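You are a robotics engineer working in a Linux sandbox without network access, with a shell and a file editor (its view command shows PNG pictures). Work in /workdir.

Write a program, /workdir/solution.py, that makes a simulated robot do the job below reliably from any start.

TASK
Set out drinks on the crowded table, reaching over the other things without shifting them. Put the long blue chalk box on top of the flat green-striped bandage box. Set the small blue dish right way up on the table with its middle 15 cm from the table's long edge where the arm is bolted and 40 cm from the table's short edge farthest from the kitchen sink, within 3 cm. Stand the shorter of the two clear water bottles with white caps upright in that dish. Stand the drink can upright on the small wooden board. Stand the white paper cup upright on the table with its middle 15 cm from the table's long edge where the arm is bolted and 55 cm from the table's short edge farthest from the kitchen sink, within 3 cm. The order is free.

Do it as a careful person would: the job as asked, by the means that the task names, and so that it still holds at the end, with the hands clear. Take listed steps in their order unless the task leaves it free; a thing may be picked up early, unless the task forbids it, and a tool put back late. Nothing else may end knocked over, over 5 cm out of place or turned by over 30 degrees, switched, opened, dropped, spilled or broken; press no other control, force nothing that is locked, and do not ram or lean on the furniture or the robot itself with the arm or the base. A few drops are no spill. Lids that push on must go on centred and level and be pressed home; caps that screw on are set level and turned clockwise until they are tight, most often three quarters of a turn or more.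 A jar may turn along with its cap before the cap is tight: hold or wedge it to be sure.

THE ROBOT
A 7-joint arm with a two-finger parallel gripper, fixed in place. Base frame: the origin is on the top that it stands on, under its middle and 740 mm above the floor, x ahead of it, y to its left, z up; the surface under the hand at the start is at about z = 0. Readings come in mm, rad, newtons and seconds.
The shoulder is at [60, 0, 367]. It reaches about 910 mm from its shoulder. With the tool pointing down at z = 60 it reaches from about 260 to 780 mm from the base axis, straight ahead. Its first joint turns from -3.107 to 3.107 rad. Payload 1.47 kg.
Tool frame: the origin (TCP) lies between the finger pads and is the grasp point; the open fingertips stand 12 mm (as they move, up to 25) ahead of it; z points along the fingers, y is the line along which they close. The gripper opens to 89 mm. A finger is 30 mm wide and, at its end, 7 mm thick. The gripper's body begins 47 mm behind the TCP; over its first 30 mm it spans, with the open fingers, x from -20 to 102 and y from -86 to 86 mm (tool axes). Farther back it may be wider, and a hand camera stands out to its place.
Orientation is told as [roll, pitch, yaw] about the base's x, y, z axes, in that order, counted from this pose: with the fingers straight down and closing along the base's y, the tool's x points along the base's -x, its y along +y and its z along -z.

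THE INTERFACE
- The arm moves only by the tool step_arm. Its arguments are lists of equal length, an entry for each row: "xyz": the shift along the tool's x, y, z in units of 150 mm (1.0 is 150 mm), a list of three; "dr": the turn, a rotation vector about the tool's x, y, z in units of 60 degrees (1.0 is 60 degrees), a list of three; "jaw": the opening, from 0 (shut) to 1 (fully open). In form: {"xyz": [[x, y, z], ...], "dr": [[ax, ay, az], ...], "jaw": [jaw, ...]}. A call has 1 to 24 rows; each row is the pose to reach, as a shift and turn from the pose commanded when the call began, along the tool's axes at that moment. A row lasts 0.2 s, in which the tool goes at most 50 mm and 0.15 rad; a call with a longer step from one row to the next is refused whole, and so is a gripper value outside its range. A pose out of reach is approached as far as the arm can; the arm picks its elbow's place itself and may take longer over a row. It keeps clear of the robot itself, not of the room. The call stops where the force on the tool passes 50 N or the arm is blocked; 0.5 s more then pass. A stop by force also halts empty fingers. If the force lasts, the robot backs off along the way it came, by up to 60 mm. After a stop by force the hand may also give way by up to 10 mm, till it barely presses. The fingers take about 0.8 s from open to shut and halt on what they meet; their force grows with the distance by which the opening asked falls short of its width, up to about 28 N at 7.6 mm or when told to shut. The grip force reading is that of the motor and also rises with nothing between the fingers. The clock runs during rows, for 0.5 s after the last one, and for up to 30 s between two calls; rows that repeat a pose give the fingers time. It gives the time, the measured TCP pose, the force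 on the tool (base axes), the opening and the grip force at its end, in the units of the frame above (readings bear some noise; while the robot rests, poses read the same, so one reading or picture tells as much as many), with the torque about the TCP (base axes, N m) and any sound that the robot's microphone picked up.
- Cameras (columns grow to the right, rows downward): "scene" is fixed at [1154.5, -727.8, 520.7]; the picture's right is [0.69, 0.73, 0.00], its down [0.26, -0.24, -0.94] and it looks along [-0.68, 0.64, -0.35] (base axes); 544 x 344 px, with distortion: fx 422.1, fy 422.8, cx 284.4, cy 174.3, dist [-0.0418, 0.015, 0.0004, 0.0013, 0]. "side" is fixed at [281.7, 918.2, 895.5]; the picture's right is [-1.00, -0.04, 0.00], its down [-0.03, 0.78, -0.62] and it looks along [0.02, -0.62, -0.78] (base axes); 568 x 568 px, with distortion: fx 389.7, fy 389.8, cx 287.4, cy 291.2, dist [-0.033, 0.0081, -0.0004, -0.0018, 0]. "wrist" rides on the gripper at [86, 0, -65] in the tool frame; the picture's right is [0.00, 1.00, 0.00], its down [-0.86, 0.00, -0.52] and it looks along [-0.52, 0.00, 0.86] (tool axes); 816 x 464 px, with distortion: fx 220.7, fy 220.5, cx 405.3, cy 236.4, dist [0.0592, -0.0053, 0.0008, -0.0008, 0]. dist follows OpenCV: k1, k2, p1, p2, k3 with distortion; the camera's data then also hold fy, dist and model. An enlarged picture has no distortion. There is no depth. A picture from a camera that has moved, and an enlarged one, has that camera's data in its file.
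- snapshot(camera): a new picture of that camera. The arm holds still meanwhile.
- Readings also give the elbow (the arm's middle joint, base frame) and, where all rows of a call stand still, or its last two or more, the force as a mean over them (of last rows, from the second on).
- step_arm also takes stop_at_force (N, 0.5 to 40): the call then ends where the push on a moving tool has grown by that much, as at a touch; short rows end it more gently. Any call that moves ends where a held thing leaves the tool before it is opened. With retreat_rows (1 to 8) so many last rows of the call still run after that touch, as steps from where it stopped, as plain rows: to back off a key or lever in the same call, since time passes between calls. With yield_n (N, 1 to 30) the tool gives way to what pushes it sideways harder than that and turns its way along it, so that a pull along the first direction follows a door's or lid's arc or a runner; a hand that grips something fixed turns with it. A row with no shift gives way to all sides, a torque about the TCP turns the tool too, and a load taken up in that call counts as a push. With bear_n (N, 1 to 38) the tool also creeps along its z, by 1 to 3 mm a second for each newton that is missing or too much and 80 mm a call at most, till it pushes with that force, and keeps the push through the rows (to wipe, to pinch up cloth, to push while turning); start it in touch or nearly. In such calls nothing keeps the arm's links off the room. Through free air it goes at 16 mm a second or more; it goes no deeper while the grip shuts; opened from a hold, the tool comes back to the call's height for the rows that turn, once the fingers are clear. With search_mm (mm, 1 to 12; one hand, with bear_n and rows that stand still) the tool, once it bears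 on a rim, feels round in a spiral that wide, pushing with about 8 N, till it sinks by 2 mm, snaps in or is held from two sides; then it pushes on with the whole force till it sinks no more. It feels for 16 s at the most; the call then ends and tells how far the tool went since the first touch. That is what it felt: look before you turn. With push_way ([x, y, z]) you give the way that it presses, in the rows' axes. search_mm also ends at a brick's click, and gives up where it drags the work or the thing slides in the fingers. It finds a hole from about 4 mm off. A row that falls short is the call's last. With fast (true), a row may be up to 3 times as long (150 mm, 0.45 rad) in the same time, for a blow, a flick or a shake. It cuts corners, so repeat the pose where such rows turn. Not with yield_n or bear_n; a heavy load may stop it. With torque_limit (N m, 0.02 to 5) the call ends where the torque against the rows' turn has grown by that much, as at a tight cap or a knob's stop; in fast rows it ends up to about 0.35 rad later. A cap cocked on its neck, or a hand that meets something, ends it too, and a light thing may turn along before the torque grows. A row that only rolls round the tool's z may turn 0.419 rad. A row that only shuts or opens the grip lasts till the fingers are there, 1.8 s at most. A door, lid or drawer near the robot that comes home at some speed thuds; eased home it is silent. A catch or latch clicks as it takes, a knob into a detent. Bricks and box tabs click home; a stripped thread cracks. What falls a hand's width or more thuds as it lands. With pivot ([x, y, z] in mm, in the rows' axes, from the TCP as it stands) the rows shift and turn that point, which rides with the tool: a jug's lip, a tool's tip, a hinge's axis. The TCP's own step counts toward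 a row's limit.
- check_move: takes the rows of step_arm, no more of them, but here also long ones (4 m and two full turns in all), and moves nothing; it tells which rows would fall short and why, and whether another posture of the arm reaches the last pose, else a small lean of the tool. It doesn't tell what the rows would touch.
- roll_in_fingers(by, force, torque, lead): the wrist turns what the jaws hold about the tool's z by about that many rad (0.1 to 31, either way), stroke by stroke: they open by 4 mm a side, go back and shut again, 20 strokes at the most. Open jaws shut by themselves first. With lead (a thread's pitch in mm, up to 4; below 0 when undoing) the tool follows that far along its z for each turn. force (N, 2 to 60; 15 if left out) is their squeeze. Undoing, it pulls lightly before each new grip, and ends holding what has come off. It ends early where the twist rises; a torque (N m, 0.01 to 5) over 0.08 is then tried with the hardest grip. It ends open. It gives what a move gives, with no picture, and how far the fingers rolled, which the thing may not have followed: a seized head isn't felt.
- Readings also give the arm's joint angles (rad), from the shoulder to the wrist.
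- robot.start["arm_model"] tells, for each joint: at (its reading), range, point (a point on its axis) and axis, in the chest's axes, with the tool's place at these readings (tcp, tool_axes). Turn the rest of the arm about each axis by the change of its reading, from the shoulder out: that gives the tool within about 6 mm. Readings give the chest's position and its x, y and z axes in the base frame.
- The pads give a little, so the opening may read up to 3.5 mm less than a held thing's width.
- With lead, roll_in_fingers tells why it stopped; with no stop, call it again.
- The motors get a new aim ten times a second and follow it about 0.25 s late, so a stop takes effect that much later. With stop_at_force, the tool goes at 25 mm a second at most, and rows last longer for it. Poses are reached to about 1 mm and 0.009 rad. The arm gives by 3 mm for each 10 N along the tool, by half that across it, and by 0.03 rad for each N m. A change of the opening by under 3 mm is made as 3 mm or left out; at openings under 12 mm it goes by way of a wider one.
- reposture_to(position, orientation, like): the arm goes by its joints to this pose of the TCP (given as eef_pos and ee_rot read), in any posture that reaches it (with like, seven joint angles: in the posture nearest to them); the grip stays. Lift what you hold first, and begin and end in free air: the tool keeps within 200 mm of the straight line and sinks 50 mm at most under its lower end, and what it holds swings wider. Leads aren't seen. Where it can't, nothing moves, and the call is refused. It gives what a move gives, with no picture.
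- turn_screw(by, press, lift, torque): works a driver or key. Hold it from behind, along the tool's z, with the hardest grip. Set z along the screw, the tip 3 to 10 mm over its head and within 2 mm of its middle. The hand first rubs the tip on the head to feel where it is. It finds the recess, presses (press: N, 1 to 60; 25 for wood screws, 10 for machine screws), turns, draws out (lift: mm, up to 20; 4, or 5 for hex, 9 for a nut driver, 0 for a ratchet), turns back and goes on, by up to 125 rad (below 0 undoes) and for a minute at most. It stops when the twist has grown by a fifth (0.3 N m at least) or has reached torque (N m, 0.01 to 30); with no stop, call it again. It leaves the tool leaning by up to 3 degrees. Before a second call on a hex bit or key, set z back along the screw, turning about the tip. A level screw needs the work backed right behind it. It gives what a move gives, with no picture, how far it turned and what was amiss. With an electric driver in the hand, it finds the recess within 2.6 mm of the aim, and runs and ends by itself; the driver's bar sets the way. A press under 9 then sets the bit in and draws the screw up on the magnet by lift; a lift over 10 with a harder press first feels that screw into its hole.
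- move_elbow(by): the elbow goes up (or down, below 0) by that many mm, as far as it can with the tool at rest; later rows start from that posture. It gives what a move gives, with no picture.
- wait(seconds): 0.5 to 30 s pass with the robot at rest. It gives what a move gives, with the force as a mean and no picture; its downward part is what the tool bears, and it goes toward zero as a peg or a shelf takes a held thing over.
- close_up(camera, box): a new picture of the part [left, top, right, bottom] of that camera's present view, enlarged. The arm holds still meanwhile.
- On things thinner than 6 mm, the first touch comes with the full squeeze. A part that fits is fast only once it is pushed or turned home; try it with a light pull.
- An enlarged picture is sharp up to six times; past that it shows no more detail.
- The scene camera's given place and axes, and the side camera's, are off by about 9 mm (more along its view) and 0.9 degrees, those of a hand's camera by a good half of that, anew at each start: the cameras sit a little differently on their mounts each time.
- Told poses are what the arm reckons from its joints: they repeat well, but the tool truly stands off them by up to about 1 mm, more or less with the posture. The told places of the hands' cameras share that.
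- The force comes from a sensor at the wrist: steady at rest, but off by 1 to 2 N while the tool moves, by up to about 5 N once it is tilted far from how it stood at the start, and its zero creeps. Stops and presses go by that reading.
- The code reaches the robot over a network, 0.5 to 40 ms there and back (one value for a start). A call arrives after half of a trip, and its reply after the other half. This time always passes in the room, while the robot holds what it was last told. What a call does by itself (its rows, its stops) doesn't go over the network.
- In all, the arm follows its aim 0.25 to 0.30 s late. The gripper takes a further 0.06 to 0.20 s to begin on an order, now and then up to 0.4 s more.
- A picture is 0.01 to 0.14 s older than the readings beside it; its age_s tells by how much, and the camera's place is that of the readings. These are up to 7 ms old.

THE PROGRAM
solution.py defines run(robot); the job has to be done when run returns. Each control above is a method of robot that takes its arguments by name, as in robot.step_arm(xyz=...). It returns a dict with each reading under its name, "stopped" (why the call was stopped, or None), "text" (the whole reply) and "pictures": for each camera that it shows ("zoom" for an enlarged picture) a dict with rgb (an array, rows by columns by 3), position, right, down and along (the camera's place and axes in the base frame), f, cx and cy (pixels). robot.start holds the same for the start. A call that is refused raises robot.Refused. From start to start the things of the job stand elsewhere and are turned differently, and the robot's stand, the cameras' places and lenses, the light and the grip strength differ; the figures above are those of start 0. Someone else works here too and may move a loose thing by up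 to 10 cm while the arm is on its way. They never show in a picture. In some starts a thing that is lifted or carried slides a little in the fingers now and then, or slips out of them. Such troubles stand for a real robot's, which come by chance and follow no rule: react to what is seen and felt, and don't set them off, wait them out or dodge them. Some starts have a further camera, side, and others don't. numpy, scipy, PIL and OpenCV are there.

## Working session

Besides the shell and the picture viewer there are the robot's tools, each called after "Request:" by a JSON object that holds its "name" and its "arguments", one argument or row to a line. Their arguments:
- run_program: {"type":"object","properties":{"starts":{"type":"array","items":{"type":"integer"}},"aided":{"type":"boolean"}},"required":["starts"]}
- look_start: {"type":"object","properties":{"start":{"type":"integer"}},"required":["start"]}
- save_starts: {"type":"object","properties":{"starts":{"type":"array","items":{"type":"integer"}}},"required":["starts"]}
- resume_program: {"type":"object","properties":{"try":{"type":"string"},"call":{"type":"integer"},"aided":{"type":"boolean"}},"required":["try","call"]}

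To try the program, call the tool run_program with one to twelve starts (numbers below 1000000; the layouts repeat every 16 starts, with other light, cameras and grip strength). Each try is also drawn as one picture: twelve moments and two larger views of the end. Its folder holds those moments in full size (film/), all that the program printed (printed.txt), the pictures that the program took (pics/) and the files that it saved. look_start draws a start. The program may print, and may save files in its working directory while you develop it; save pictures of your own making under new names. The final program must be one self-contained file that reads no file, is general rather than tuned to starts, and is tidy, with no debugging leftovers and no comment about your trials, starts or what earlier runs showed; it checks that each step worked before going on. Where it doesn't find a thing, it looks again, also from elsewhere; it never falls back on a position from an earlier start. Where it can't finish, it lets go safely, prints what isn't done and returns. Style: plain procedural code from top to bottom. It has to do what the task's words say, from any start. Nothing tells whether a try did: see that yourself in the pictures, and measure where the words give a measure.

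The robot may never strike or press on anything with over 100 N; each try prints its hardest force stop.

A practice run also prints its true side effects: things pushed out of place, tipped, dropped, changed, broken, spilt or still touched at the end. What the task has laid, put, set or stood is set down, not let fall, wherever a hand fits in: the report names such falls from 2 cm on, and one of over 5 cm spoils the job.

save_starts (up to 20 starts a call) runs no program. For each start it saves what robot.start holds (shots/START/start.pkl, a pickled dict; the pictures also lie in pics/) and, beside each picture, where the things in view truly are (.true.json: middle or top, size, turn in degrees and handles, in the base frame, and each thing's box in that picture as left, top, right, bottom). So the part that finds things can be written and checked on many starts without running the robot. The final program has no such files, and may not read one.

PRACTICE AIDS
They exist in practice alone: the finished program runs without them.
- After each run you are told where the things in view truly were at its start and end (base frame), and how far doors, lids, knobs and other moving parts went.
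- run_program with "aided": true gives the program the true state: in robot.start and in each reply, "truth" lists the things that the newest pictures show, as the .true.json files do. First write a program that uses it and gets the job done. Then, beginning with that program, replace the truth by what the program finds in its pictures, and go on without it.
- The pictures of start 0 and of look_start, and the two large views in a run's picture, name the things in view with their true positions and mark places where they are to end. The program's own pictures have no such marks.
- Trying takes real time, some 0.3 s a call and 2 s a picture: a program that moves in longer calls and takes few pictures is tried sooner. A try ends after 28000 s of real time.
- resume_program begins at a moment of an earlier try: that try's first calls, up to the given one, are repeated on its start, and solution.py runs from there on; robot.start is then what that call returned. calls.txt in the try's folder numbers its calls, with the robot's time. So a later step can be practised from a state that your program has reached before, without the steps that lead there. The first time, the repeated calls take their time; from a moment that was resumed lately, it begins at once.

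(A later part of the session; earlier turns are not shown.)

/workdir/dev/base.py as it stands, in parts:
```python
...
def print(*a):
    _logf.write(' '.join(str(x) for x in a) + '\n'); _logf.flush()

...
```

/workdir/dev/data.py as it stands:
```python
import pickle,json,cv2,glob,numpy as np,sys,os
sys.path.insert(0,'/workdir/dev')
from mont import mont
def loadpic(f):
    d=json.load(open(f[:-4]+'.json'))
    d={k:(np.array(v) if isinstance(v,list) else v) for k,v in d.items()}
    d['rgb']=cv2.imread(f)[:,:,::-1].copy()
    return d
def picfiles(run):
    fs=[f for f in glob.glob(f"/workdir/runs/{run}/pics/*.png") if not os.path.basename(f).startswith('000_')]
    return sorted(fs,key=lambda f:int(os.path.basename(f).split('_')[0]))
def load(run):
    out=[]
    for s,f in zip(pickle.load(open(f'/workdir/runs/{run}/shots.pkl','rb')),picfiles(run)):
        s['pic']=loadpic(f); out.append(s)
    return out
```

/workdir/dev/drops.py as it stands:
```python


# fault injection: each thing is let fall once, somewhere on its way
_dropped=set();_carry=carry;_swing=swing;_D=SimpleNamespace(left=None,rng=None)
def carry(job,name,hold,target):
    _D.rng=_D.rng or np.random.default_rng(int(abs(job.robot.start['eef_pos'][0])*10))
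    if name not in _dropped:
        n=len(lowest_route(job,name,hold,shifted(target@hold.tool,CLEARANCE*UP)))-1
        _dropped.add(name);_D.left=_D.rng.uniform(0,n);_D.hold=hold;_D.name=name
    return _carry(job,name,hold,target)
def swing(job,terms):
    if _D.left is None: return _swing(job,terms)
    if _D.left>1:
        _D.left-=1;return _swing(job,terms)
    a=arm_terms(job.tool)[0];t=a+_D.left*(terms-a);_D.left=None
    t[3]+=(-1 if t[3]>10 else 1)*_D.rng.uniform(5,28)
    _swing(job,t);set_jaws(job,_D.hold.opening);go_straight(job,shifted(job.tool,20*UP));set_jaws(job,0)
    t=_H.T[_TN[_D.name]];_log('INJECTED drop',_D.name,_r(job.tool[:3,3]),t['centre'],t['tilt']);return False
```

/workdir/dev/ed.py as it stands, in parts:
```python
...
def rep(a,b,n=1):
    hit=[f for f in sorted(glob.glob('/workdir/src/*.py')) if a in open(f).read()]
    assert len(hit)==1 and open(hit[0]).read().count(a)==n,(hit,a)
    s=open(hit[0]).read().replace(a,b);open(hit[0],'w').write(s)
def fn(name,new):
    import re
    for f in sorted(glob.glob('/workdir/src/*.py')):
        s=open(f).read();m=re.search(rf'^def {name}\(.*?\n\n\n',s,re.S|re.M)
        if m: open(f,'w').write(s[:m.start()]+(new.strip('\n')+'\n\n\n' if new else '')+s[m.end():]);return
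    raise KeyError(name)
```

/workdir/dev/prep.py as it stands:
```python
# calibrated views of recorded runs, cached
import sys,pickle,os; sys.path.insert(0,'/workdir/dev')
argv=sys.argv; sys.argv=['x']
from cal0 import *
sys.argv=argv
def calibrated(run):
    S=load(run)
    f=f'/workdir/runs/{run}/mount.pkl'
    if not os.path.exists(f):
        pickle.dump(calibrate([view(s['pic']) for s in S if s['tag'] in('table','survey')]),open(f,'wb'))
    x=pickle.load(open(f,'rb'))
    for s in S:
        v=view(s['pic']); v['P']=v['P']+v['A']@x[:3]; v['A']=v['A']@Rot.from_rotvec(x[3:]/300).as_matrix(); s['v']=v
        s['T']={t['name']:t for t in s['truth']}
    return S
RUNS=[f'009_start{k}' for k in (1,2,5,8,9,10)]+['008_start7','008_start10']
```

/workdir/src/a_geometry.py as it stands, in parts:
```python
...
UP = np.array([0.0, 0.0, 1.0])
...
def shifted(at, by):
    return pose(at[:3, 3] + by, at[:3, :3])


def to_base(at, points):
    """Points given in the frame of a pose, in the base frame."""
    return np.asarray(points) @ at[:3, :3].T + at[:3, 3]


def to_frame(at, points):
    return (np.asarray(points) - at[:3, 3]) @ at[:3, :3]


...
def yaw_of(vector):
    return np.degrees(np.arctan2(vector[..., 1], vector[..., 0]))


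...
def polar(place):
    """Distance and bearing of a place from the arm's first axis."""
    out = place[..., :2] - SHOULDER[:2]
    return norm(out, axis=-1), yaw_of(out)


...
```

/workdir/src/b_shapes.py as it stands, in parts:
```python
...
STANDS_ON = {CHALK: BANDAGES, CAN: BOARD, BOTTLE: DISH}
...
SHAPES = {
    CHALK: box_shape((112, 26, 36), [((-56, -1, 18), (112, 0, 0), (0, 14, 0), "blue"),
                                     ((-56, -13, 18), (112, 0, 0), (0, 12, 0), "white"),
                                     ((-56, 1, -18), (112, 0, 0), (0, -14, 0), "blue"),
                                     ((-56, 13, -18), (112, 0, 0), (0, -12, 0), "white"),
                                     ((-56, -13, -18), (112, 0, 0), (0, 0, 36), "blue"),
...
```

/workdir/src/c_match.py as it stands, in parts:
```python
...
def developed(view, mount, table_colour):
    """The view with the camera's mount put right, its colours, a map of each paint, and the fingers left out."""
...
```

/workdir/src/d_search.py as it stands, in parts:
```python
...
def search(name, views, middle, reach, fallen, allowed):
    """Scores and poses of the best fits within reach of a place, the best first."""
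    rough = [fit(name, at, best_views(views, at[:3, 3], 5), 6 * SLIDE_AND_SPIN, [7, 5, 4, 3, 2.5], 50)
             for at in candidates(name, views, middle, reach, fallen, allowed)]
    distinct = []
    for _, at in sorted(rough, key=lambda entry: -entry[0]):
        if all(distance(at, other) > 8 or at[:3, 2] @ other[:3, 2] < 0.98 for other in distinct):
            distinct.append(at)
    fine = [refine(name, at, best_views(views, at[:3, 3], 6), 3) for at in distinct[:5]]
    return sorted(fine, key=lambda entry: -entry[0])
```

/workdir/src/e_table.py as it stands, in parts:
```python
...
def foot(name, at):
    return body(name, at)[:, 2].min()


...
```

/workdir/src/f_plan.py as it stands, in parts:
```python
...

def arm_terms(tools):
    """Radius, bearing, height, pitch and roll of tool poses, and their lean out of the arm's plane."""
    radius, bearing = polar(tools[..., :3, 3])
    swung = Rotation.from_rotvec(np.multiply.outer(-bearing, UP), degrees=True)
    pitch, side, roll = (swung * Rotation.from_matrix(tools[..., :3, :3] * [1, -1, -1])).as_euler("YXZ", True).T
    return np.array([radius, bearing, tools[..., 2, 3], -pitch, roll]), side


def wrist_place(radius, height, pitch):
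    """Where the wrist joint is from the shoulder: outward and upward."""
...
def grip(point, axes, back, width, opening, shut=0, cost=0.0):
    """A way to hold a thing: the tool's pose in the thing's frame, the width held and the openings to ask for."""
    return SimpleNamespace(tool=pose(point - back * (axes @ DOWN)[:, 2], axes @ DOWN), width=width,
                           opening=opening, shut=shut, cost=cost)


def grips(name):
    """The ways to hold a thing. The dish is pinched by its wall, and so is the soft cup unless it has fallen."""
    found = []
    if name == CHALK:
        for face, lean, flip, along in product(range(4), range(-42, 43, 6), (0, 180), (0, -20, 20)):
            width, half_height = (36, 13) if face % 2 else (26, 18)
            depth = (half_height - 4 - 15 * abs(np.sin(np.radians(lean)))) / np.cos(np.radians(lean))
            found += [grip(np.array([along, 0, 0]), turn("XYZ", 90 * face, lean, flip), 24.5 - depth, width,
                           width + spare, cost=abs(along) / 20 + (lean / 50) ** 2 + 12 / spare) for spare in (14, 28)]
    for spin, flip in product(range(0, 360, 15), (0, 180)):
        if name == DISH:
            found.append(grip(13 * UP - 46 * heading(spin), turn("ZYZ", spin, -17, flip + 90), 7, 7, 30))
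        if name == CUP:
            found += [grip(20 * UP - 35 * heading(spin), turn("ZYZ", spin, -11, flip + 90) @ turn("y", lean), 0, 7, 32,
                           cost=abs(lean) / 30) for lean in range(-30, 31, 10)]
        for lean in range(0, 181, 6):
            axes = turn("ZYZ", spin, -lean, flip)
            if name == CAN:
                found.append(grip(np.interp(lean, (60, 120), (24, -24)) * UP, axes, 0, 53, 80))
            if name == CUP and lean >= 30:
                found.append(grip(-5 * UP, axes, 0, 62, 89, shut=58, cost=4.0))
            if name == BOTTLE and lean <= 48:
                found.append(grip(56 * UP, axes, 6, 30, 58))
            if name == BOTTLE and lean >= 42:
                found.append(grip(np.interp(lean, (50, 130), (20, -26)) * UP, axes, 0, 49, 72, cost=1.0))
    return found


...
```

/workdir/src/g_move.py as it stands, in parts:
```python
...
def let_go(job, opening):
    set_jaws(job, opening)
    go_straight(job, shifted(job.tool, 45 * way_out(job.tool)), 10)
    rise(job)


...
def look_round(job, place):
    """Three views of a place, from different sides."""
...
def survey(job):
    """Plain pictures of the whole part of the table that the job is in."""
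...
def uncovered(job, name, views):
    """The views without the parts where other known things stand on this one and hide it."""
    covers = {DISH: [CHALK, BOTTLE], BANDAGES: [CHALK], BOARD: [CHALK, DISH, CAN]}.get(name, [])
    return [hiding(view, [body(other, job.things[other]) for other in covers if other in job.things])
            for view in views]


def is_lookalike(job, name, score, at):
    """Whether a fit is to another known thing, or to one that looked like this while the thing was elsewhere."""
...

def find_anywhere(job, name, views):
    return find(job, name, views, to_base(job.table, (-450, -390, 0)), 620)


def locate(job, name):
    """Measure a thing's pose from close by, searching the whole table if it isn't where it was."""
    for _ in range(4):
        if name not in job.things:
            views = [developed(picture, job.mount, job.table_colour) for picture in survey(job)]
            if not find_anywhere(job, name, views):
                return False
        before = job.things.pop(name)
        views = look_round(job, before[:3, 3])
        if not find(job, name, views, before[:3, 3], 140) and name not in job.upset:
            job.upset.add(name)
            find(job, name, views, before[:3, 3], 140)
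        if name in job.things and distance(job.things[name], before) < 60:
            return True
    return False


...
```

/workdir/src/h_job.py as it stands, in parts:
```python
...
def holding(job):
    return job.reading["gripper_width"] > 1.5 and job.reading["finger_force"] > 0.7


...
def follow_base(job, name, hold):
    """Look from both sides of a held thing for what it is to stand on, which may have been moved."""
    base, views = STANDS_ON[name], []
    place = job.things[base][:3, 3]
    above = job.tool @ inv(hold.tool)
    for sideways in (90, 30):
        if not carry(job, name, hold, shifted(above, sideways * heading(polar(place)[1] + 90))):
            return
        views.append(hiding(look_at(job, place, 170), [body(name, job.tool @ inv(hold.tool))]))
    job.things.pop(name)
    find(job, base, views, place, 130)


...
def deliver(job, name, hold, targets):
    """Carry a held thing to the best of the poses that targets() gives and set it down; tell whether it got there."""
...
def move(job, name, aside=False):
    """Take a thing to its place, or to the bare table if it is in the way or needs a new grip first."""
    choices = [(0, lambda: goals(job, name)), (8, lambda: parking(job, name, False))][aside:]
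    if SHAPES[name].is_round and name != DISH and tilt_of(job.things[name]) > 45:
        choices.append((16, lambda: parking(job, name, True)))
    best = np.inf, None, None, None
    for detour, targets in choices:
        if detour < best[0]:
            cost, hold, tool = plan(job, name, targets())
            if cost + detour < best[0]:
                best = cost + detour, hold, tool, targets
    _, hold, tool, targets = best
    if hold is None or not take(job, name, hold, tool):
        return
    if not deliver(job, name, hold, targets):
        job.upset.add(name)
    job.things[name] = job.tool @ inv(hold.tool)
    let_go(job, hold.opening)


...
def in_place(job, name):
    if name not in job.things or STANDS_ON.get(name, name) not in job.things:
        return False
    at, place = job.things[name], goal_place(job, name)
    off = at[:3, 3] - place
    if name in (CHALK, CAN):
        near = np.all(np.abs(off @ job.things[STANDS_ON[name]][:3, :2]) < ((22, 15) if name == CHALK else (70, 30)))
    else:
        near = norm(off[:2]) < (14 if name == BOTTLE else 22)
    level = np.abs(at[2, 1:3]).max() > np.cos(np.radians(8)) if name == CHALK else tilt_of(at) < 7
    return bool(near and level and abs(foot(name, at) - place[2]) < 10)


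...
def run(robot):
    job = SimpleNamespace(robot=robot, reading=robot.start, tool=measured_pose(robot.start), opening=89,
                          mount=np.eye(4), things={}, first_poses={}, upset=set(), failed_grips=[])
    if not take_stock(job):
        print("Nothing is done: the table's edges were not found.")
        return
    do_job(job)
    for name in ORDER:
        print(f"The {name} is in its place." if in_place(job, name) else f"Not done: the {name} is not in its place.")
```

```bash
cd /workdir && sed -n '105,160p' runs/016_start215/log.txt | grep -v "search\|plan\|work_on" | cut -c1-200; cat dev/lib.py dev/calls.py; cat src/b_shapes.py src/c_match.py
```

```text
459 p117 586s still_there paper cup True 0.42 d0.0
460 p117 590s    moved: paper cup [-3,-2,0] tilt 81
460 p117 590s    stopped: stopped in row 17: the force on the  [370,-157,41] F [-0.3,-0.1,0.3] w 88.8
463 p117 595s take paper cup FALSE w88.8 ff0.0 q[-0.6,-0.5,0.2,2.9,-0.1,0.5,-2.6]
486 p124 621s still_there paper cup True 0.41 d0.0
487 p124 626s    stopped: stopped in row 20: the force on the  [363,-165,41] F [-0.3,0.1,0.3] w 88.8
490 p124 631s take paper cup FALSE w88.8 ff0.1 q[1.2,0.4,-2.2,2.6,-2.1,-0.7,-0.9]
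513 p131 655s still_there paper cup True 0.45 d0.0
514 p131 659s    stopped: stopped in row 18: the force on the  [365,-163,33] F [0.2,0.0,1.7] w 88.8
517 p131 664s take paper cup FALSE w88.8 ff0.1 q[-0.5,-0.4,0.1,2.7,-0.0,0.7,0.4]
540 p138 687s still_there paper cup True 0.47 d8.5
543 p139 692s still_there paper cup FALSE 0.28 d45.7
546 p139 697s take paper cup FALSE w88.8 ff0.0 q[-0.4,0.1,-0.0,2.1,-0.1,1.4,0.4]
569 p146 722s still_there paper cup True 0.41 d0.0
570 p146 727s    stopped: stopped in row 20: the force on the  [365,-166,41] F [0.1,0.1,1.1] w 88.8
573 p146 731s take paper cup FALSE w88.8 ff0.1 q[1.3,0.4,-2.3,2.6,-2.2,-0.7,-0.8]
596 p153 756s still_there paper cup True 0.53 d0.0
597 p153 761s    stopped: stopped in row 21: the force on the  [365,-165,38] F [0.0,-0.1,0.6] w 88.8
600 p153 766s take paper cup FALSE w88.8 ff0.0 q[-0.4,-0.6,-0.2,2.9,0.1,0.5,0.1]
import sys,glob,time; sys.path.insert(0,'/workdir/dev')
from prep import calibrated,RUNS,mont
for _f in sorted(glob.glob('/workdir/src/*.py')): exec(compile(open(_f).read(),_f,'exec'))
TN={CHALK:'blue chalk box',BANDAGES:'bandage box',BOARD:'small wooden board',DISH:'blue dish',CAN:'drink can',CUP:'paper cup',BOTTLE:'small water bottle'}
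def tpose(t): return pose(t['centre'],turn('ZY',t['yaw'],-t['tilt']))
def views_of(run,tags=None):
    S=calibrated(run);V=[];T={}
    for s in S[:11]: T.update(s['T'])
    for s in S:
        v=s['v'];T={**T,**s['T']}
        V.append(SimpleNamespace(rgb=v['rgb'],eye=pose(v['P'],v['A']),focal=np.float32(v['f']),middle=np.float32(v['c']),tool=pose(*s['pose']),opening=s['width'],tag=s['tag'],T=T))
    X=to_base(tpose(V[0].T[TN[BOARD]]),[[(x,y,-6) for x in(-100,0,100,200) for y in(200,250,300)]])
    c=np.vstack([pick(log_colours(v.rgb),project(v,X))[0] for v in V[:11]]);ref=np.median(c[c[:,2]>4],0)
    V=[v for v in V if tags is None or any(t in v.tag for t in tags)]
    for v in V: v.told_eye=v.eye;v.clear=np.pad(np.ones_like(v.rgb[3:-3,3:-3,0]),3)
    global REF;REF=ref
    return [developed(v,np.eye(4),ref) for v in V]
def draw(v,name,at,im=None,col=(0,0,255),k=1):
    if im is None: im=cv2.resize((255*(v.rgb[:,:,::-1]/255)**.7).astype(np.uint8),None,fx=k,fy=k,interpolation=cv2.INTER_CUBIC)
    t=SHAPES[name];s=to_base(inv(at),v.eye[:3,3])-t.place
    m=((s*t.normal).sum(1)>0)&((s*t.beyond).sum(1)<0)&(t.area==0)
    for a,b in zip(*[(project(v,to_base(at,t.place[m]+g*t.edge[m]))+.5)*k-.5 for g in(-.25,.25)]):
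        cv2.line(im,tuple(np.clip(a*16,-1e6,1e6).astype(int).tolist()),tuple(np.clip(b*16,-1e6,1e6).astype(int).tolist()),col,1,cv2.LINE_AA,4)
    return im
def crop(v,im,at,half=80,k=1,size=300):
    c=project(v,at[:3,3])*k;h=k*half*v.focal/max(30,(at[:3,3]-v.eye[:3,3])@v.eye[:3,2]);s=size/2/h
    return cv2.warpAffine(im,np.array([[s,0,size/2-s*c[0]],[0,s,size/2-s*c[1]]]),(size,size),flags=cv2.INTER_AREA)

def showmap(H,k=2): return cv2.resize(cv2.applyColorMap(np.clip(H.T[::-1]*1.25,0,255).astype(np.uint8),cv2.COLORMAP_TURBO),None,fx=k,fy=k,interpolation=0)

import pickle,os,json
from data import loadpic,picfiles
def shots_of(run):
    """undeveloped pictures of a new-format run, 1-based like the log"""
    start,calls=pickle.load(open(f'/workdir/runs/{run}/calls.pkl','rb'))
    files=sorted(glob.glob(f'/workdir/runs/{run}/pics/*zoom*.png'));T={};out=[None];last=start
    for name,kw,r in calls:
        if r is None: continue
        T={**T,**{t['name']:t for t in r.get('truth') or []}}
        if name=='close_up':
            p=loadpic(files[len(out)-1]);rgb=p['rgb']
            out.append(SimpleNamespace(rgb=rgb,told_eye=pose(p['position'],Rotation.from_matrix(np.c_[p['right'],p['down'],p['along']]).as_matrix()),focal=np.float32(p['f']),middle=np.float32([p['cx'],p['cy']]),tool=measured_pose(last),opening=last['gripper_width'],clear=np.pad(np.ones_like(rgb[3:-3,3:-3,0]),3),T=T,tag=kw.get('_tag'),n=len(out)))
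        elif 'eef_pos' in r: last=r
    return out
def run_of(run):
    S=shots_of(run);f=f'/workdir/runs/{run}/job.pkl'
    if not os.path.exists(f):
        c=find_table_colour(S[1:4]);m=find_mount([developed(s,np.eye(4),c) for s in S[1:13]])
        pickle.dump(dict(table_colour=c,mount=m,table=find_table([developed(s,m,c) for s in S[1:13]])),open(f,'wb'))
    job=SimpleNamespace(**pickle.load(open(f,'rb')));job.S=S
    job.V=lambda *ks:[developed(S[k],job.mount,job.table_colour) for k in ks]
    return job
import pickle,sys,numpy as np
run,a,b=sys.argv[1],int(sys.argv[2]),int(sys.argv[3]);name=sys.argv[4] if len(sys.argv)>4 else ''
start,calls=pickle.load(open(f'/workdir/runs/{run}/calls.pkl','rb'))
for n,(c,kw,r) in enumerate(calls,1):
    if a<=n<=b and r and 'eef_pos' in r and c not in('wait','close_up'):
        print(n,c[:4],len(kw.get('jaw',[])),r['clock'],np.rint(r['eef_pos']),np.degrees(r['ee_rot']).round(),r['contact_force'],r['gripper_width'],r['finger_force'],(r['stopped'] or '')[11:30],[(t['centre'],t['tilt']) for t in r.get('truth') or [] if t['name']==name])
# ---------------------------------------------------------------- the things and their looks

# The shades of each paint, as middle and spread of (log red/green, log blue/green, log green).
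# They count from the colour of the table top, which takes out the light and the camera's cast.
PAINTS = {
    "table": [((0.0, 0.0, 0.0), (0.06, 0.1, 1.6))],
    "floor": [((0.16, 0.16, -1.5), (0.07, 0.1, 1.0))],
    "wood": [((0.22, -0.38, -0.3), (0.11, 0.28, 1.4))],
    "blue": [((-0.6, 0.95, -0.9), (0.45, 0.4, 1.4))],
    "navy": [((-0.25, 0.9, -1.6), (0.28, 0.4, 1.2)), ((-0.4, 1.3, -1.4), (0.35, 0.45, 1.2))],
    "teal": [((-0.6, 0.02, -0.6), (0.33, 0.24, 1.4))],
    "white": [((-0.09, 0.31, -0.2), (0.09, 0.14, 1.0))],
    "paper": [((-0.02, 0.23, -0.2), (0.07, 0.11, 1.1))],
    "steel": [((0.0, 0.3, -1.0), (0.09, 0.15, 2.2))],
    "green": [((-0.1, -0.15, -1.3), (0.25, 0.4, 1.2)), ((-0.7, -0.6, -1.2), (0.55, 0.7, 1.4))],
}


def sample(place, normal, paint, area=0.0, edge=(0, 0, 0), beyond=None):
    """A patch of surface, or a piece of its border that runs anticlockwise round it.

    With the normal of the surface beyond it, the border shows only where it is the outline.
    """
    beyond = -normal if beyond is None else beyond
    return np.r_[place, normal, beyond, edge, area, list(PAINTS).index(paint)]


def shape(size, samples, hull, least_score, is_round):
    rows = np.array(samples, np.float32)
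    return SimpleNamespace(size=np.array(size, float), hull=np.reshape(hull, (-1, 3)), least_score=least_score,
                           is_round=is_round, place=rows[:, :3], normal=rows[:, 3:6], beyond=rows[:, 6:9],
                           edge=rows[:, 9:12], area=rows[:, 12], paint=rows[:, 13].astype(int))


def box_shape(size, panels, least_score):
    """A box with painted panels (corner, along, across, paint) that face the way of along x across."""
    samples = []
    for *sides, paint in panels:
        corner, along, across = np.array(sides, float)
        area = norm(along) * norm(across)
        normal = np.cross(along, across) / area
        samples += [sample(corner + a * along + b * across, normal, paint, area / 15)
                    for a, b in product((0.1, 0.3, 0.5, 0.7, 0.9), (0.2, 0.5, 0.8))]
        for side in (along, across, -along, -across):
            count = int(norm(side) / 14) + 2
            samples += [sample(corner + side * (k + 0.5) / count, normal, paint, edge=side / count)
                        for k in range(count)]
            corner = corner + side
    hull = lattice(*(np.linspace(-side / 2, side / 2, side // 16 + 2) for side in size))
    return shape(size, samples, hull, least_score, False)


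def round_shape(size, profile, least_score):
    """A round thing; its profile lists (radius, height, paint up to the next point), from the bottom."""
    rows, step = [], 2 * np.pi / 24
    points = np.array([(radius, 0, height) for radius, height, _ in profile], float)
    runs = np.diff(points, axis=0)
    normals = np.cross([0, 1, 0], runs) / norm(runs, axis=1)[:, None]
    for k, (run, normal) in enumerate(zip(runs, normals)):
        paint, count = profile[k][2], int(norm(run) / 14) + 1
        if paint is None:
            continue
        left, right = turn("z", -7.5) @ normal, turn("z", 7.5) @ normal
        for place in points[k] + np.outer(np.arange(count) + 0.5, run / count):
            rows += [sample(place, normal, paint, place[0] * step * norm(run) / count),
                     sample(place, left, paint, edge=run / count, beyond=right),
                     sample(place, right, paint, edge=-run / count, beyond=left)]
        for place, other, way in ((points[k], k - 1, 1), (points[k + 1], k + 1, -1)):
            if place[0] > 0:
                beyond = normals[other] if profile[other][2] == paint else None
                rows.append(sample(place, normal, paint, edge=(0, way * place[0] * step, 0), beyond=beyond))
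    spins = [turn("z", 15 * k).T for k in range(24)]
    samples = [np.r_[(row[:12].reshape(4, 3) @ spin).ravel(), row[12:]] for spin in spins for row in rows]
    return shape(size, samples, np.vstack([points, points[:-1] + runs / 2]) @ spins[::2], least_score, True)


CHALK, DISH, CAN, CUP, BOTTLE = ORDER = "chalk box", "blue dish", "drink can", "paper cup", "short water bottle"
BANDAGES, BOARD, TALL_BOTTLE = "bandage box", "wooden board", "tall water bottle"
STANDS_ON = {CHALK: BANDAGES, CAN: BOARD, BOTTLE: DISH}
FROM_EDGES = {DISH: (400, 150), CUP: (550, 150)}    # from the far short edge and the arm's long edge

SHAPES = {
    CHALK: box_shape((112, 26, 36), [((-56, -1, 18), (112, 0, 0), (0, 14, 0), "blue"),
                                     ((-56, -13, 18), (112, 0, 0), (0, 12, 0), "white"),
                                     ((-56, 1, -18), (112, 0, 0), (0, -14, 0), "blue"),
                                     ((-56, 13, -18), (112, 0, 0), (0, -12, 0), "white"),
                                     ((-56, -13, -18), (112, 0, 0), (0, 0, 36), "blue"),
                                     ((56, 13, -18), (-112, 0, 0), (0, 0, 36), "blue"),
                                     ((56, -13, -18), (0, 26, 0), (0, 0, 36), "white"),
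                                     ((-56, 13, -18), (0, -26, 0), (0, 0, 36), "white")], 0.38),
    CAN: round_shape((53, 53, 106), [(0, -53, "steel"), (20, -53, "steel"), (25.5, -43, "steel"),
                                     (25.5, -39, "green"), (25.5, 36, "green"), (21.3, 48, "steel"),
                                     (21, 53, "steel"), (0, 53, None)], 0.3),
    CUP: round_shape((81, 81, 70), [(0, -35, "paper"), (27.5, -35, "paper"), (40, 31, "paper"),
                                    (42.5, 35, "paper"), (41, 37, "paper"), (0, 37, None)], 0.3),
    BOTTLE: round_shape((50, 50, 126), [(0, -63, None), (24, -63, None), (24, -19, "navy"), (24, 24, None),
                                        (15, 56, "white"), (15, 68, "white"), (0, 68, None)], 0.38),
    TALL_BOTTLE: round_shape((60, 60, 188), [(0, -94, None), (30, -94, None), (30, -9, "navy"), (30, 29, None),
                                             (15, 86, "white"), (15, 98, "white"), (0, 98, None)], 0.38),
    DISH: round_shape((98, 98, 26), [(0, -13, "blue"), (34, -13, "blue"), (45, 2, "blue"), (48.7, 12, "blue"),
                                     (0, 12, None)], 0.48),
    BANDAGES: box_shape((108, 66, 21), [((-43, -33, 10.5), (51, 0, 0), (0, 66, 0), "teal"),
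                                        ((8, -33, 10.5), (46, 0, 0), (0, 66, 0), "blue")], 0.42),
    BOARD: box_shape((205, 122, 11), [((-102.5, -61, 0), (205, 0, 0), (0, 122, 0), "wood")], 0.3),
}


# ---------------------------------------------------------------- finding things in pictures

def log_colours(rgb):
    red, green, blue = cv2.split(np.log(cv2.GaussianBlur(rgb.astype(np.float32), (0, 0), 1.0) + 4))
    return cv2.merge([red - green, blue - green, green])


def likeness(colours, paint):
    off = np.min([np.square(colours - middle) @ spread ** -2 for middle, spread in np.float32(PAINTS[paint])], axis=0)
    return 1 / (1 + off * off)


def project(view, points):
    local = to_frame(view.eye.astype(np.float32), points)
    return (local[..., :2] * (view.focal / np.maximum(local[..., 2:], 1)) + view.middle).astype(np.float32)


def onto_level(view, pixels, height):
    """The points at a given height that these pixels show."""
    rays = np.c_[(pixels - view.middle) / view.focal, np.ones(len(pixels))] @ view.eye[:3, :3].T
    return view.eye[:3, 3] + rays * (height - view.eye[2, 3]) / np.minimum(rays[:, 2:], -0.01)


def pick(image, pixels):
    return cv2.remap(image, pixels, None, cv2.INTER_LINEAR)


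def hiding(view, bodies):
    """The view with the parts marked as not clear that these bodies (sets of points) cover."""
    clear = view.clear.copy()
    for points in bodies:
        ahead = points[to_frame(view.eye, points)[:, 2] > 5]
        if len(ahead):
            outline = cv2.convexHull(project(view, ahead).astype(np.int32))
            cv2.polylines(cv2.fillConvexPoly(clear, outline, 0), [outline], True, 0, 7)
    return SimpleNamespace(**{**vars(view), "clear": clear})


def developed(view, mount, table_colour):
    """The view with the camera's mount put right, its colours, a map of each paint, and the fingers left out."""
    view = SimpleNamespace(**vars(view))
    view.eye = view.told_eye @ mount
    view.colours = log_colours(view.rgb) - np.float32(table_colour)
    view.paints = np.array([255 * likeness(view.colours, paint) for paint in PAINTS], np.uint8)
    return hiding(view, [to_base(view.tool, lattice(*box).reshape(-1, 3)) for box in finger_boxes(view.opening)])


def match(name, poses, views, blur):
    """How well the thing fits the views (0 to 1) at each of several poses near the first one."""
    thing = SHAPES[name]
    poses = np.asarray(poses, np.float32)
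    doubt = np.array([[300.0], [30.0]])     # surface and outline that count as not matched
    sums, weights = np.zeros((2, len(poses))), doubt.copy()
    for view in views:
        sight = np.float32(to_frame(poses[0], view.eye[:3, 3])) - thing.place
        facing = np.einsum("ij,ij->i", sight, thing.normal)
        seen = np.flatnonzero((facing > 0) & (np.einsum("ij,ij->i", sight, thing.beyond) < 0))
        if len(seen):
            seen = seen[pick(view.clear, project(view, to_base(poses[0], thing.place[None, seen])))[0] > 0]
        skin, rim = seen[thing.area[seen] > 0], seen[thing.area[seen] == 0]
        if not len(skin) or not len(rim):
            weights += 3 * doubt
            continue
        far = norm(sight, axis=1)
        inward = np.cross(sight[rim] / far[rim, None], thing.edge[rim])
        area, length = thing.area[skin] * facing[skin] / far[skin], norm(inward, axis=1) + 1e-6
        inward *= (np.maximum(blur, 1.5 * far[rim] / view.focal) / length)[:, None]
        points = np.vstack([thing.place[skin], thing.place[rim] + inward, thing.place[rim] - inward])
        pixels = project(view, points @ poses[:, :3, :3].transpose(0, 2, 1) + poses[:, None, :3, 3])
        inner, outer = np.split(pick(view.colours, pixels[:, len(skin):]), 2, axis=1)
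        change = np.square(inner - outer) @ np.float32([12, 8, 5])
        height, width = view.clear.shape
        pixels[..., 1] = np.clip(pixels[..., 1], 0, height - 1) + height * thing.paint[np.r_[skin, rim, rim]]
        painted = pick(view.paints.reshape(-1, width), pixels) / np.float32(255)
        on_skin, inside, outside = np.split(painted, [len(skin), len(skin) + len(rim)], axis=1)
        sums += [on_skin @ area, (change / (1 + change) * (1 + inside * (2 - outside)) / 3) @ length]
        weights += [[area.sum()], [length.sum()]]
    colour, outline = sums / weights
    return colour ** 0.35 * outline ** 0.65


def fit(name, start, views, freedom, blurs, count=80):
    """Improve a pose by a narrowing random search; the rows of freedom are the shifts and turns to try."""
    random = np.random.default_rng(0)
    spread, at = np.eye(len(freedom)), start
    for blur in blurs:
        tries = random.standard_normal((count // 2, len(freedom))) @ np.linalg.cholesky(spread).T
        tries = np.vstack([np.zeros(len(freedom)), tries, -tries])
        best = tries[np.argsort(-match(name, nudged(at, tries @ freedom), views, blur))[:10]]
        share = np.log(11 / np.arange(1, 11))
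        share /= share.sum()
        at = nudged(at, [share @ best @ freedom])[0]
        spread = 0.25 * spread + 0.7 * best.T @ (share[:, None] * best)
    return match(name, [at], views, blurs[-1])[0], at


def nudged(at, steps):
    steps = np.asarray(steps)
    poses = np.tile(at, (len(steps), 1, 1))
    poses[:, :3, 3] += steps[:, :3]
    poses[:, :3, :3] = Rotation.from_rotvec(steps[:, 3:], degrees=True).as_matrix() @ at[:3, :3]
    return poses
```

```bash
cd /workdir && cat dev/ed.py dev/build.sh && cat src/a_geometry.py src/e_table.py && ls dev
```

```text
import glob
def rep(a,b,n=1):
    hit=[f for f in sorted(glob.glob('/workdir/src/*.py')) if a in open(f).read()]
    assert len(hit)==1 and open(hit[0]).read().count(a)==n,(hit,a)
    s=open(hit[0]).read().replace(a,b);open(hit[0],'w').write(s)
def fn(name,new):
    import re
    for f in sorted(glob.glob('/workdir/src/*.py')):
        s=open(f).read();m=re.search(rf'^def {name}\(.*?\n\n\n',s,re.S|re.M)
        if m: open(f,'w').write(s[:m.start()]+(new.strip('\n')+'\n\n\n' if new else '')+s[m.end():]);return
    raise KeyError(name)
cd /workdir; cat src/*.py "$@" > solution.py; python -c "import solution" && wc -l solution.py
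"""Set out drinks on a crowded table.

The hand camera surveys the table, painted shapes are fitted to its pictures to find the things,
and they are moved one by one until each is seen in its place.
Lengths are in mm and angles in degrees; a pose is a 4 x 4 matrix in the base frame.
"""
from functools import cache
from itertools import combinations, product
from types import SimpleNamespace

import cv2
import numpy as np
from numpy.linalg import inv, norm
from scipy import ndimage
from scipy.optimize import least_squares
from scipy.spatial.transform import Rotation

# ---------------------------------------------------------------- geometry

UP = np.array([0.0, 0.0, 1.0])
DOWN = np.diag([-1.0, 1.0, -1.0])           # the tool's axes at zero roll, pitch and yaw
SHOULDER = np.array([60.0, 0.0, 367.0])


def turn(axes, *angles):
    return Rotation.from_euler(axes, np.squeeze(angles), degrees=True).as_matrix()


def pose(place, axes=np.eye(3)):
    result = np.eye(4)
    result[:3, :3], result[:3, 3] = axes, place
    return result


def shifted(at, by):
    return pose(at[:3, 3] + by, at[:3, :3])


def to_base(at, points):
    """Points given in the frame of a pose, in the base frame."""
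    return np.asarray(points) @ at[:3, :3].T + at[:3, 3]


def to_frame(at, points):
    return (np.asarray(points) - at[:3, 3]) @ at[:3, :3]


def between(a, b, part):
    twist = Rotation.from_matrix(b[:3, :3] @ a[:3, :3].T).as_rotvec()
    return pose(a[:3, 3] + part * (b[:3, 3] - a[:3, 3]),
                Rotation.from_rotvec(part * twist).as_matrix() @ a[:3, :3])


def distance(a, b):
    return norm(a[:3, 3] - b[:3, 3])


def angle(a, b):
    return np.degrees(Rotation.from_matrix(a[:3, :3].T @ b[:3, :3]).magnitude())


def heading(yaw):
    return np.array([np.cos(np.radians(yaw)), np.sin(np.radians(yaw)), 0.0])


def yaw_of(vector):
    return np.degrees(np.arctan2(vector[..., 1], vector[..., 0]))


def tilt_of(at):
    return np.degrees(np.arccos(np.clip(at[2, 2], -1, 1)))


def polar(place):
    """Distance and bearing of a place from the arm's first axis."""
    out = place[..., :2] - SHOULDER[:2]
    return norm(out, axis=-1), yaw_of(out)


def lattice(*ticks):
    return np.stack(np.meshgrid(*map(np.float32, ticks), indexing="ij", copy=False), axis=-1)


def reach_of_tips(opening):
    """How far the fingertips stand ahead of the TCP; they swing forward as they shut."""
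    return np.sqrt(55 ** 2 - (opening / 2 - 9.5) ** 2) - 30.4


def finger_boxes(opening):
    """The fingers with their knuckles and links, as boxes (x, y and z ranges) in the tool frame."""
    half, tip = opening / 2, reach_of_tips(opening)
    parts = [(15, half, half + 7, tip, tip - 16), (15, half, half + 11, tip - 16, tip - 38),
             (17, half, half + 19, tip - 38, tip - 58), (19, max(half - 25, 0), half + 42, tip - 58, -100)]
    return [((-x, x), (side * y0, side * y1), (z0, z1)) for x, y0, y1, z0, z1 in parts for side in (-1, 1)]


@cache
def hand_points(opening):
    """Points that fill the fingers, the camera, the gripper's body and the wrist, in the tool frame."""
    boxes = finger_boxes(opening) + [((20, 104), (-26, 26), (-47, -90)), ((-46, 46), (-50, 50), (-100, -290))]
    return np.vstack([lattice(*(np.linspace(a, b, int(abs(b - a) / 22) + 2) for a, b in box)).reshape(-1, 3)
                      for box in boxes])


# ---------------------------------------------------------------- the camera's mount, the table and its clutter

def landmarks(view):
    """Rays (in the camera's axes) and descriptors of marks, found in the view as it would look from above."""
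    ticks = np.arange(-450, 450, 1.3)
    middle = onto_level(view, view.middle[None], 40)[0]
    pixels = project(view, middle + lattice(ticks, ticks, [0])[:, :, 0])
    grey = np.uint8(16 * np.sqrt(pick(cv2.cvtColor(view.rgb, cv2.COLOR_RGB2GRAY), pixels).astype(float)))
    clear = pick(cv2.erode(view.clear, np.ones((21, 21))), pixels)
    finder = cv2.SIFT_create(1500, contrastThreshold=0.02, enable_precise_upscale=True)
    marks, descriptors = finder.detectAndCompute(grey, clear)
    places = np.reshape([(1.3 * mark.pt[1] - 450, 1.3 * mark.pt[0] - 450, 0) for mark in marks], (-1, 3))
    return to_frame(view.eye, middle + places), descriptors


def find_mount(views):
    """The error of the hand camera's told pose, from making the rays to common marks meet."""
    marks, pairs = [landmarks(view) for view in views], []
    for a, b in combinations(range(len(views)), 2):
        if min(len(marks[a][0]), len(marks[b][0])) > 4:
            pairs += [(a, b, *marks[a][0][best.queryIdx], *marks[b][0][best.trainIdx])
                      for best, second in cv2.BFMatcher().knnMatch(marks[a][1], marks[b][1], k=2)
                      if best.distance < 0.7 * second.distance]
    pairs, told = np.reshape(pairs, (-1, 8)), np.array([view.told_eye for view in views])

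    def mount(error):
        return nudged(np.eye(4), [error * [1, 1, 1, 0.2, 0.2, 0.2]])[0]

    def gaps(error, rows):
        first, second = (told @ mount(error))[rows[:, :2].astype(int).T]
        across = np.cross(np.einsum("nij,nj->ni", first[:, :3, :3], rows[:, 2:5]),
                          np.einsum("nij,nj->ni", second[:, :3, :3], rows[:, 5:]))
        return np.einsum("ni,ni->n", (first - second)[:, :3, 3], across) / norm(across, axis=1)

    error = np.zeros(6)
    for limit, scale in ((25, 3), (4, 1), (2, 0.5)):
        rows = pairs[np.abs(gaps(error, pairs)) < limit]
        error = least_squares(lambda x: np.r_[gaps(x, rows), x / 10], error, loss="cauchy", f_scale=scale).x
    return mount(error)


def find_table_colour(views):
    """The commonest yellowish colour, where bright parts count most."""
    colours = np.vstack([log_colours(view.rgb)[::3, ::3].reshape(-1, 3) for view in views])
    colours = colours[(colours[:, 1] < -0.15) & (colours[:, 2] < np.log(235))]
    colours = colours[colours[:, 2] > np.percentile(colours[:, 2], 85) - 0.7]
    counts, reds, blues = np.histogram2d(colours[:, 0], colours[:, 1], 70, [(-0.35, 0.35), (-0.85, -0.15)],
                                         weights=np.exp(2 * colours[:, 2]))
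    red, blue = np.unravel_index(ndimage.gaussian_filter(counts, 2).argmax(), counts.shape)
    return np.median(colours[norm(colours[:, :2] - [reds[red], blues[blue]], axis=1) < 0.06], axis=0)


def find_table(views):
    """The table's frame, or None. Its origin is the corner of the arm's long edge and the far short edge.

    Seen from the arm's edge, the sink is beyond the table's right end, so the far end is the left one.
    The x axis points out over that end, and the y axis out over the arm's edge.
    """
    points = []
    for view in views:
        top, floor = (cv2.morphologyEx(np.uint8(paint > 110) * view.clear, cv2.MORPH_OPEN, np.ones((5, 5)))
                      for paint in view.paints[:2])
        steps = cv2.Canny(cv2.GaussianBlur(view.rgb[..., 1], (0, 0), 1.0), 20, 30, L2gradient=True)
        border = steps & cv2.dilate(top, np.ones((7, 7))) & cv2.dilate(floor, np.ones((15, 15)))
        points.append(onto_level(view, np.argwhere(border)[:, ::-1], 0))
    points = np.vstack(points)

    def edge(yaw, nearest, farthest):
        offsets = points @ heading(yaw)
        counts = ndimage.gaussian_filter1d(1.0 * np.histogram(offsets, np.arange(nearest, farthest))[0], 3)
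        offset = nearest + counts.argmax() + 0.5
        return counts.max(), offset, points[np.abs(offsets - offset) < 6]

    def strength(yaw):
        return edge(yaw, 300, 1200)[0] * edge(yaw + 90, 20, 280)[0]

    yaw = max(range(360), key=strength)
    yaw = max(yaw + np.arange(-1, 1, 0.1), key=strength)
    (_, end, on_end), (_, side, on_side) = edge(yaw, 300, 1200), edge(yaw + 90, 20, 280)
    table = pose(end * heading(yaw) + side * heading(yaw + 90), turn("z", yaw))
    seen = [np.histogram(to_frame(table, on)[:, axis], 20, (-200, 0))[0] for on, axis in ((on_side, 0), (on_end, 1))]
    return table if np.count_nonzero(seen, axis=1).min() > 12 else None


def smoothed(cost):
    """Semi-global matching: each cell's cost of each height, with that of steps from its neighbours."""
    total = np.zeros_like(cost)
    for quarter in range(4):
        rows, out = np.rot90(cost, quarter), np.rot90(total, quarter)
        run = np.zeros_like(rows[0])
        for k, row in enumerate(rows):
            run = row + np.minimum(np.minimum(run, ndimage.minimum_filter1d(run, 3) + 0.06), 0.5)
            run -= run.min(axis=1, keepdims=True)
            out[k] += run
    return total


CELL = 4.0
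MAP = lattice(np.arange(-1100, 200, CELL), np.arange(-920, 160, CELL), [0])[:, :, 0]    # in the table's frame


def find_heights(views, table):
    """For each cell of the map, the height at which the views agree and show no table or floor behind it."""
    levels, images, cost = np.arange(0, 160, 5), [], []
    backdrops = [view.paints[:2].max(axis=0) for view in views]
    for view in views:
        image = cv2.GaussianBlur(view.colours, (0, 0), 1.0)
        detail = image[..., 2] - cv2.GaussianBlur(image[..., 2], (0, 0), 5)
        images.append(np.dstack([image, detail]) * np.float32([14, 10, 2, 9]))
    for level in levels:
        points = np.float32(to_base(table, MAP + level * UP))
        looks, weights, empty = [], [], 0
        for view, image, backdrop in zip(views, images, backdrops):
            pixels, sight = project(view, points), np.float32(view.eye[:3, 3]) - points
            looks.append(pick(image, pixels))
            weights.append(pick(view.clear, pixels) * (sight[..., 2] / norm(sight, axis=2)) ** 3)
            empty = empty + weights[-1] * pick(backdrop, pixels) / 255
        total, count = 0.006, 0.01
        for a, b in combinations(range(len(views)), 2):
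            gap, weight = np.square(looks[a] - looks[b]) @ np.ones(4, np.float32), weights[a] * weights[b]
            total, count = total + weight * gap / (1 + gap), count + weight
        empty, raised = empty / (sum(weights) + 0.01), min(level / 15, 1)
        if level == 0:
            covered = np.clip(1 - 3 * empty, 0, 1) * (sum(weights) > 0.3)
        cost.append(total / count + raised * (0.5 + level / 150) * empty + 0.15 * (1 - raised) * covered
                    + 0.0012 * np.abs(level - 55 * covered))
    return ndimage.median_filter(levels[smoothed(np.dstack(cost)).argmin(axis=2)], 5).astype(np.float32)


def map_cells(table, points):
    cells = np.rint((to_frame(table, points) - MAP[0, 0])[..., :2] / CELL).astype(np.int32)
    return np.clip(cells, 0, np.int32(MAP.shape[:2]) - 1)


def widened(heights, by):
    return cv2.dilate(heights, cv2.getStructuringElement(cv2.MORPH_ELLIPSE, (2 * round(by / CELL) + 1,) * 2))


def footprint(table, points, margin=0):
    """The cells of the map under a body."""
    outline = cv2.convexHull(map_cells(table, points)[:, ::-1].copy())
    return widened(cv2.fillConvexPoly(np.zeros(MAP.shape[:2], np.uint8), outline, 1), margin) > 0


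def body(name, at):
    return to_base(at, SHAPES[name].hull)


def foot(name, at):
    return body(name, at)[:, 2].min()


def top(name, at):
    return body(name, at)[:, 2].max()


def clutter_heights(job, views):
    """The heights of all but the known things, which are drawn in where they are at the time."""
    heights = find_heights(views, job.table)
    for name, at in job.things.items():
        under = footprint(job.table, body(name, at), 12)
        heights[under] = np.minimum(heights[under], max(foot(name, at), 0))
    base_plate = lattice((-138, 138), (-123, 215), [0]).reshape(-1, 3)
    heights[footprint(job.table, base_plate, 40)] = 0
    heights[footprint(job.table, base_plate)] = 100
    return heights


def skyline(job, without):
    """The heights of all that is on the table, except for the named things."""
    heights = job.clutter.copy()
    for name, at in job.things.items():
        if name not in without:
            under = footprint(job.table, body(name, at))
            heights[under] = np.maximum(heights[under], top(name, at))
    return heights


def depth_in(job, heights, poses, points):
    """How deep a body's points reach into the heights, at each of its poses; below 0 it is clear."""
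    placed = points @ poses[:, :3, :3].transpose(0, 2, 1) + poses[:, None, :3, 3]
    cells = map_cells(job.table, placed)
    return (heights[..., cells[..., 0], cells[..., 1]] - placed[..., 2]).max(axis=-1)


aided1.py
base.py
build.sh
cal0.py
calls.py
data.py
drops.py
ed.py
exp1.py
harness.py
lib.py
mont.py
prep.py
sl.sh
stats.py
```

```bash
cd /workdir && cp -r src src_bak_0320 && python - <<'EOF'
exec(open('dev/ed.py').read())
fn('arm_terms','''
def arm_terms(tools):
    """Radius, bearing, height, pitch and roll of tool poses, and their lean out of the arm's plane."""
    radius, bearing = polar(tools[..., :3, 3])
    axes = Rotation.from_rotvec(np.multiply.outer(-bearing, UP), True).as_matrix() @ tools[..., :3, :3] * [1, -1, -1]
    pitch, roll = -yaw_of(axes[..., ::-2, 2]), yaw_of(axes[..., 1, 1::-1])
    side = np.degrees(np.arcsin(np.clip(-axes[..., 1, 2], -1, 1)))
    return np.array([radius, bearing, tools[..., 2, 3], pitch, roll]), side
''')
rep('''    """Scores and poses of the best fits within reach of a place, the best first."""''',
    '''    """Scores and poses of the best fits within reach of a place: the best first and, of like ones, the lowest."""''')
rep('''    return sorted(fine, key=lambda entry: -entry[0])''','''    return sorted(fine, key=lambda entry: abs(foot(name, entry[1])) / 700 - entry[0])''')
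rep('''grip(-5 * UP, axes, 0, 62, 89, shut=58, cost=4.0)''','''grip(0 * UP, axes, 11, 66, 89, shut=61, cost=4.0)''')
fn('find','''
def sightings(job, name, views, middle, reach):
    """Scores and poses of what may be the thing within reach of a place, the best first."""
    def on_table(places):
        return np.all(np.abs(to_frame(job.table, places)[:, :2] + [520, 390]) < [560, 420], axis=1)

    return ((score, at) for score, at in search(name, uncovered(job, name, views), middle, reach, name in job.upset,
                                                on_table)
            if score > 0.7 * SHAPES[name].least_score and not is_lookalike(job, name, score, at))


def find(job, name, views, middle, reach, expected=False):
    """Note a thing's pose and tell whether it is there; at a place where it is expected, a poorer fit will do."""
    for score, at in sightings(job, name, views, middle, reach):
        if score > SHAPES[name].least_score or expected and norm(at[:3, 3] - middle) < 12:
            job.things[name] = at
            return True
    return False
''')
fn('find_anywhere','''
def whole_table(job):
    return to_base(job.table, (-450, -390, 0)), 620


def look_for(job, name, place, expected):
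    """Measure a thing's pose from close by, if it is near a place; tell whether it is."""
    for _ in range(3):
        job.things.pop(name, None)
        views = look_round(job, place)
        if not find(job, name, views, place, 140, expected) and name not in job.upset:
            job.upset.add(name)
            find(job, name, views, place, 140, expected)
        if name not in job.things or norm(job.things[name][:3, 3] - place) < 60:
            break
        place = job.things[name][:3, 3]
    return name in job.things
''')
fn('locate','''
def locate(job, name):
    """Measure a thing's pose, searching the whole table if it isn't where it was; tell whether it was found."""
    if name in job.things and look_for(job, name, job.things[name][:3, 3], True):
        return True
    views = [developed(picture, job.mount, job.table_colour) for picture in survey(job)]
    return any(look_for(job, name, at[:3, 3], False) for _, at in sightings(job, name, views, *whole_table(job)))
''')
rep('''        find_anywhere(job, name, views)''','''        find(job, name, views, *whole_table(job))''')
rep('''    find(job, base, views, place, 130)''','''    find(job, base, views, place, 130, True)''')
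rep('''    if not deliver(job, name, hold, targets):
        job.upset.add(name)
    job.things[name] = job.tool @ inv(hold.tool)
    let_go(job, hold.opening)
''','''    job.slipped.discard(name)
    delivered = deliver(job, name, hold, targets)
    job.things[name] = at = job.tool @ inv(hold.tool)
    if not delivered:
        job.upset.add(name)
    if not holding(job):
        job.slipped.add(name)
        job.things[name] = shifted(at, -foot(name, at) * UP)
    let_go(job, hold.opening)
''')
rep('''    if name not in job.things or STANDS_ON''','''    if name in job.slipped or name not in job.things or STANDS_ON''')
rep('''upset=set(), failed_grips=[])''','''upset=set(), slipped=set(), failed_grips=[])''')
EOF
python - <<'EOF'
import numpy as np,glob
def load(d):
    g={}
    for f in sorted(glob.glob(f'/workdir/{d}/*.py')): exec(open(f).read(),g)
    return g
a,b=load('src'),load('src_bak_0320')
from scipy.spatial.transform import Rotation
T=np.tile(np.eye(4),(100,1,1));T[:,:3,:3]=Rotation.random(100).as_matrix();T[:,:3,3]=np.random.randn(100,3)*300
print(np.abs(a['arm_terms'](T)[0]-b['arm_terms'](T)[0]).max(),np.abs(a['arm_terms'](T)[1]-b['arm_terms'](T)[1]).max(),a['arm_terms'](T[0]),b['arm_terms'](T[0]))
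EOF
```

```text
8.526512829121202e-14 5.684341886080802e-14 (array([ 399.43745015, -130.52647503, -240.05459732, -174.76724525,
       -137.63550095]), np.float64(-28.29656274666971)) (array([ 399.43745015, -130.52647503, -240.05459732, -174.76724525,
       -137.63550095]), np.float64(-28.296562746669704))
```

```bash
cd /workdir && sh dev/build.sh dev/harness.py dev/drops.py
```

```text
1284 solution.py
```

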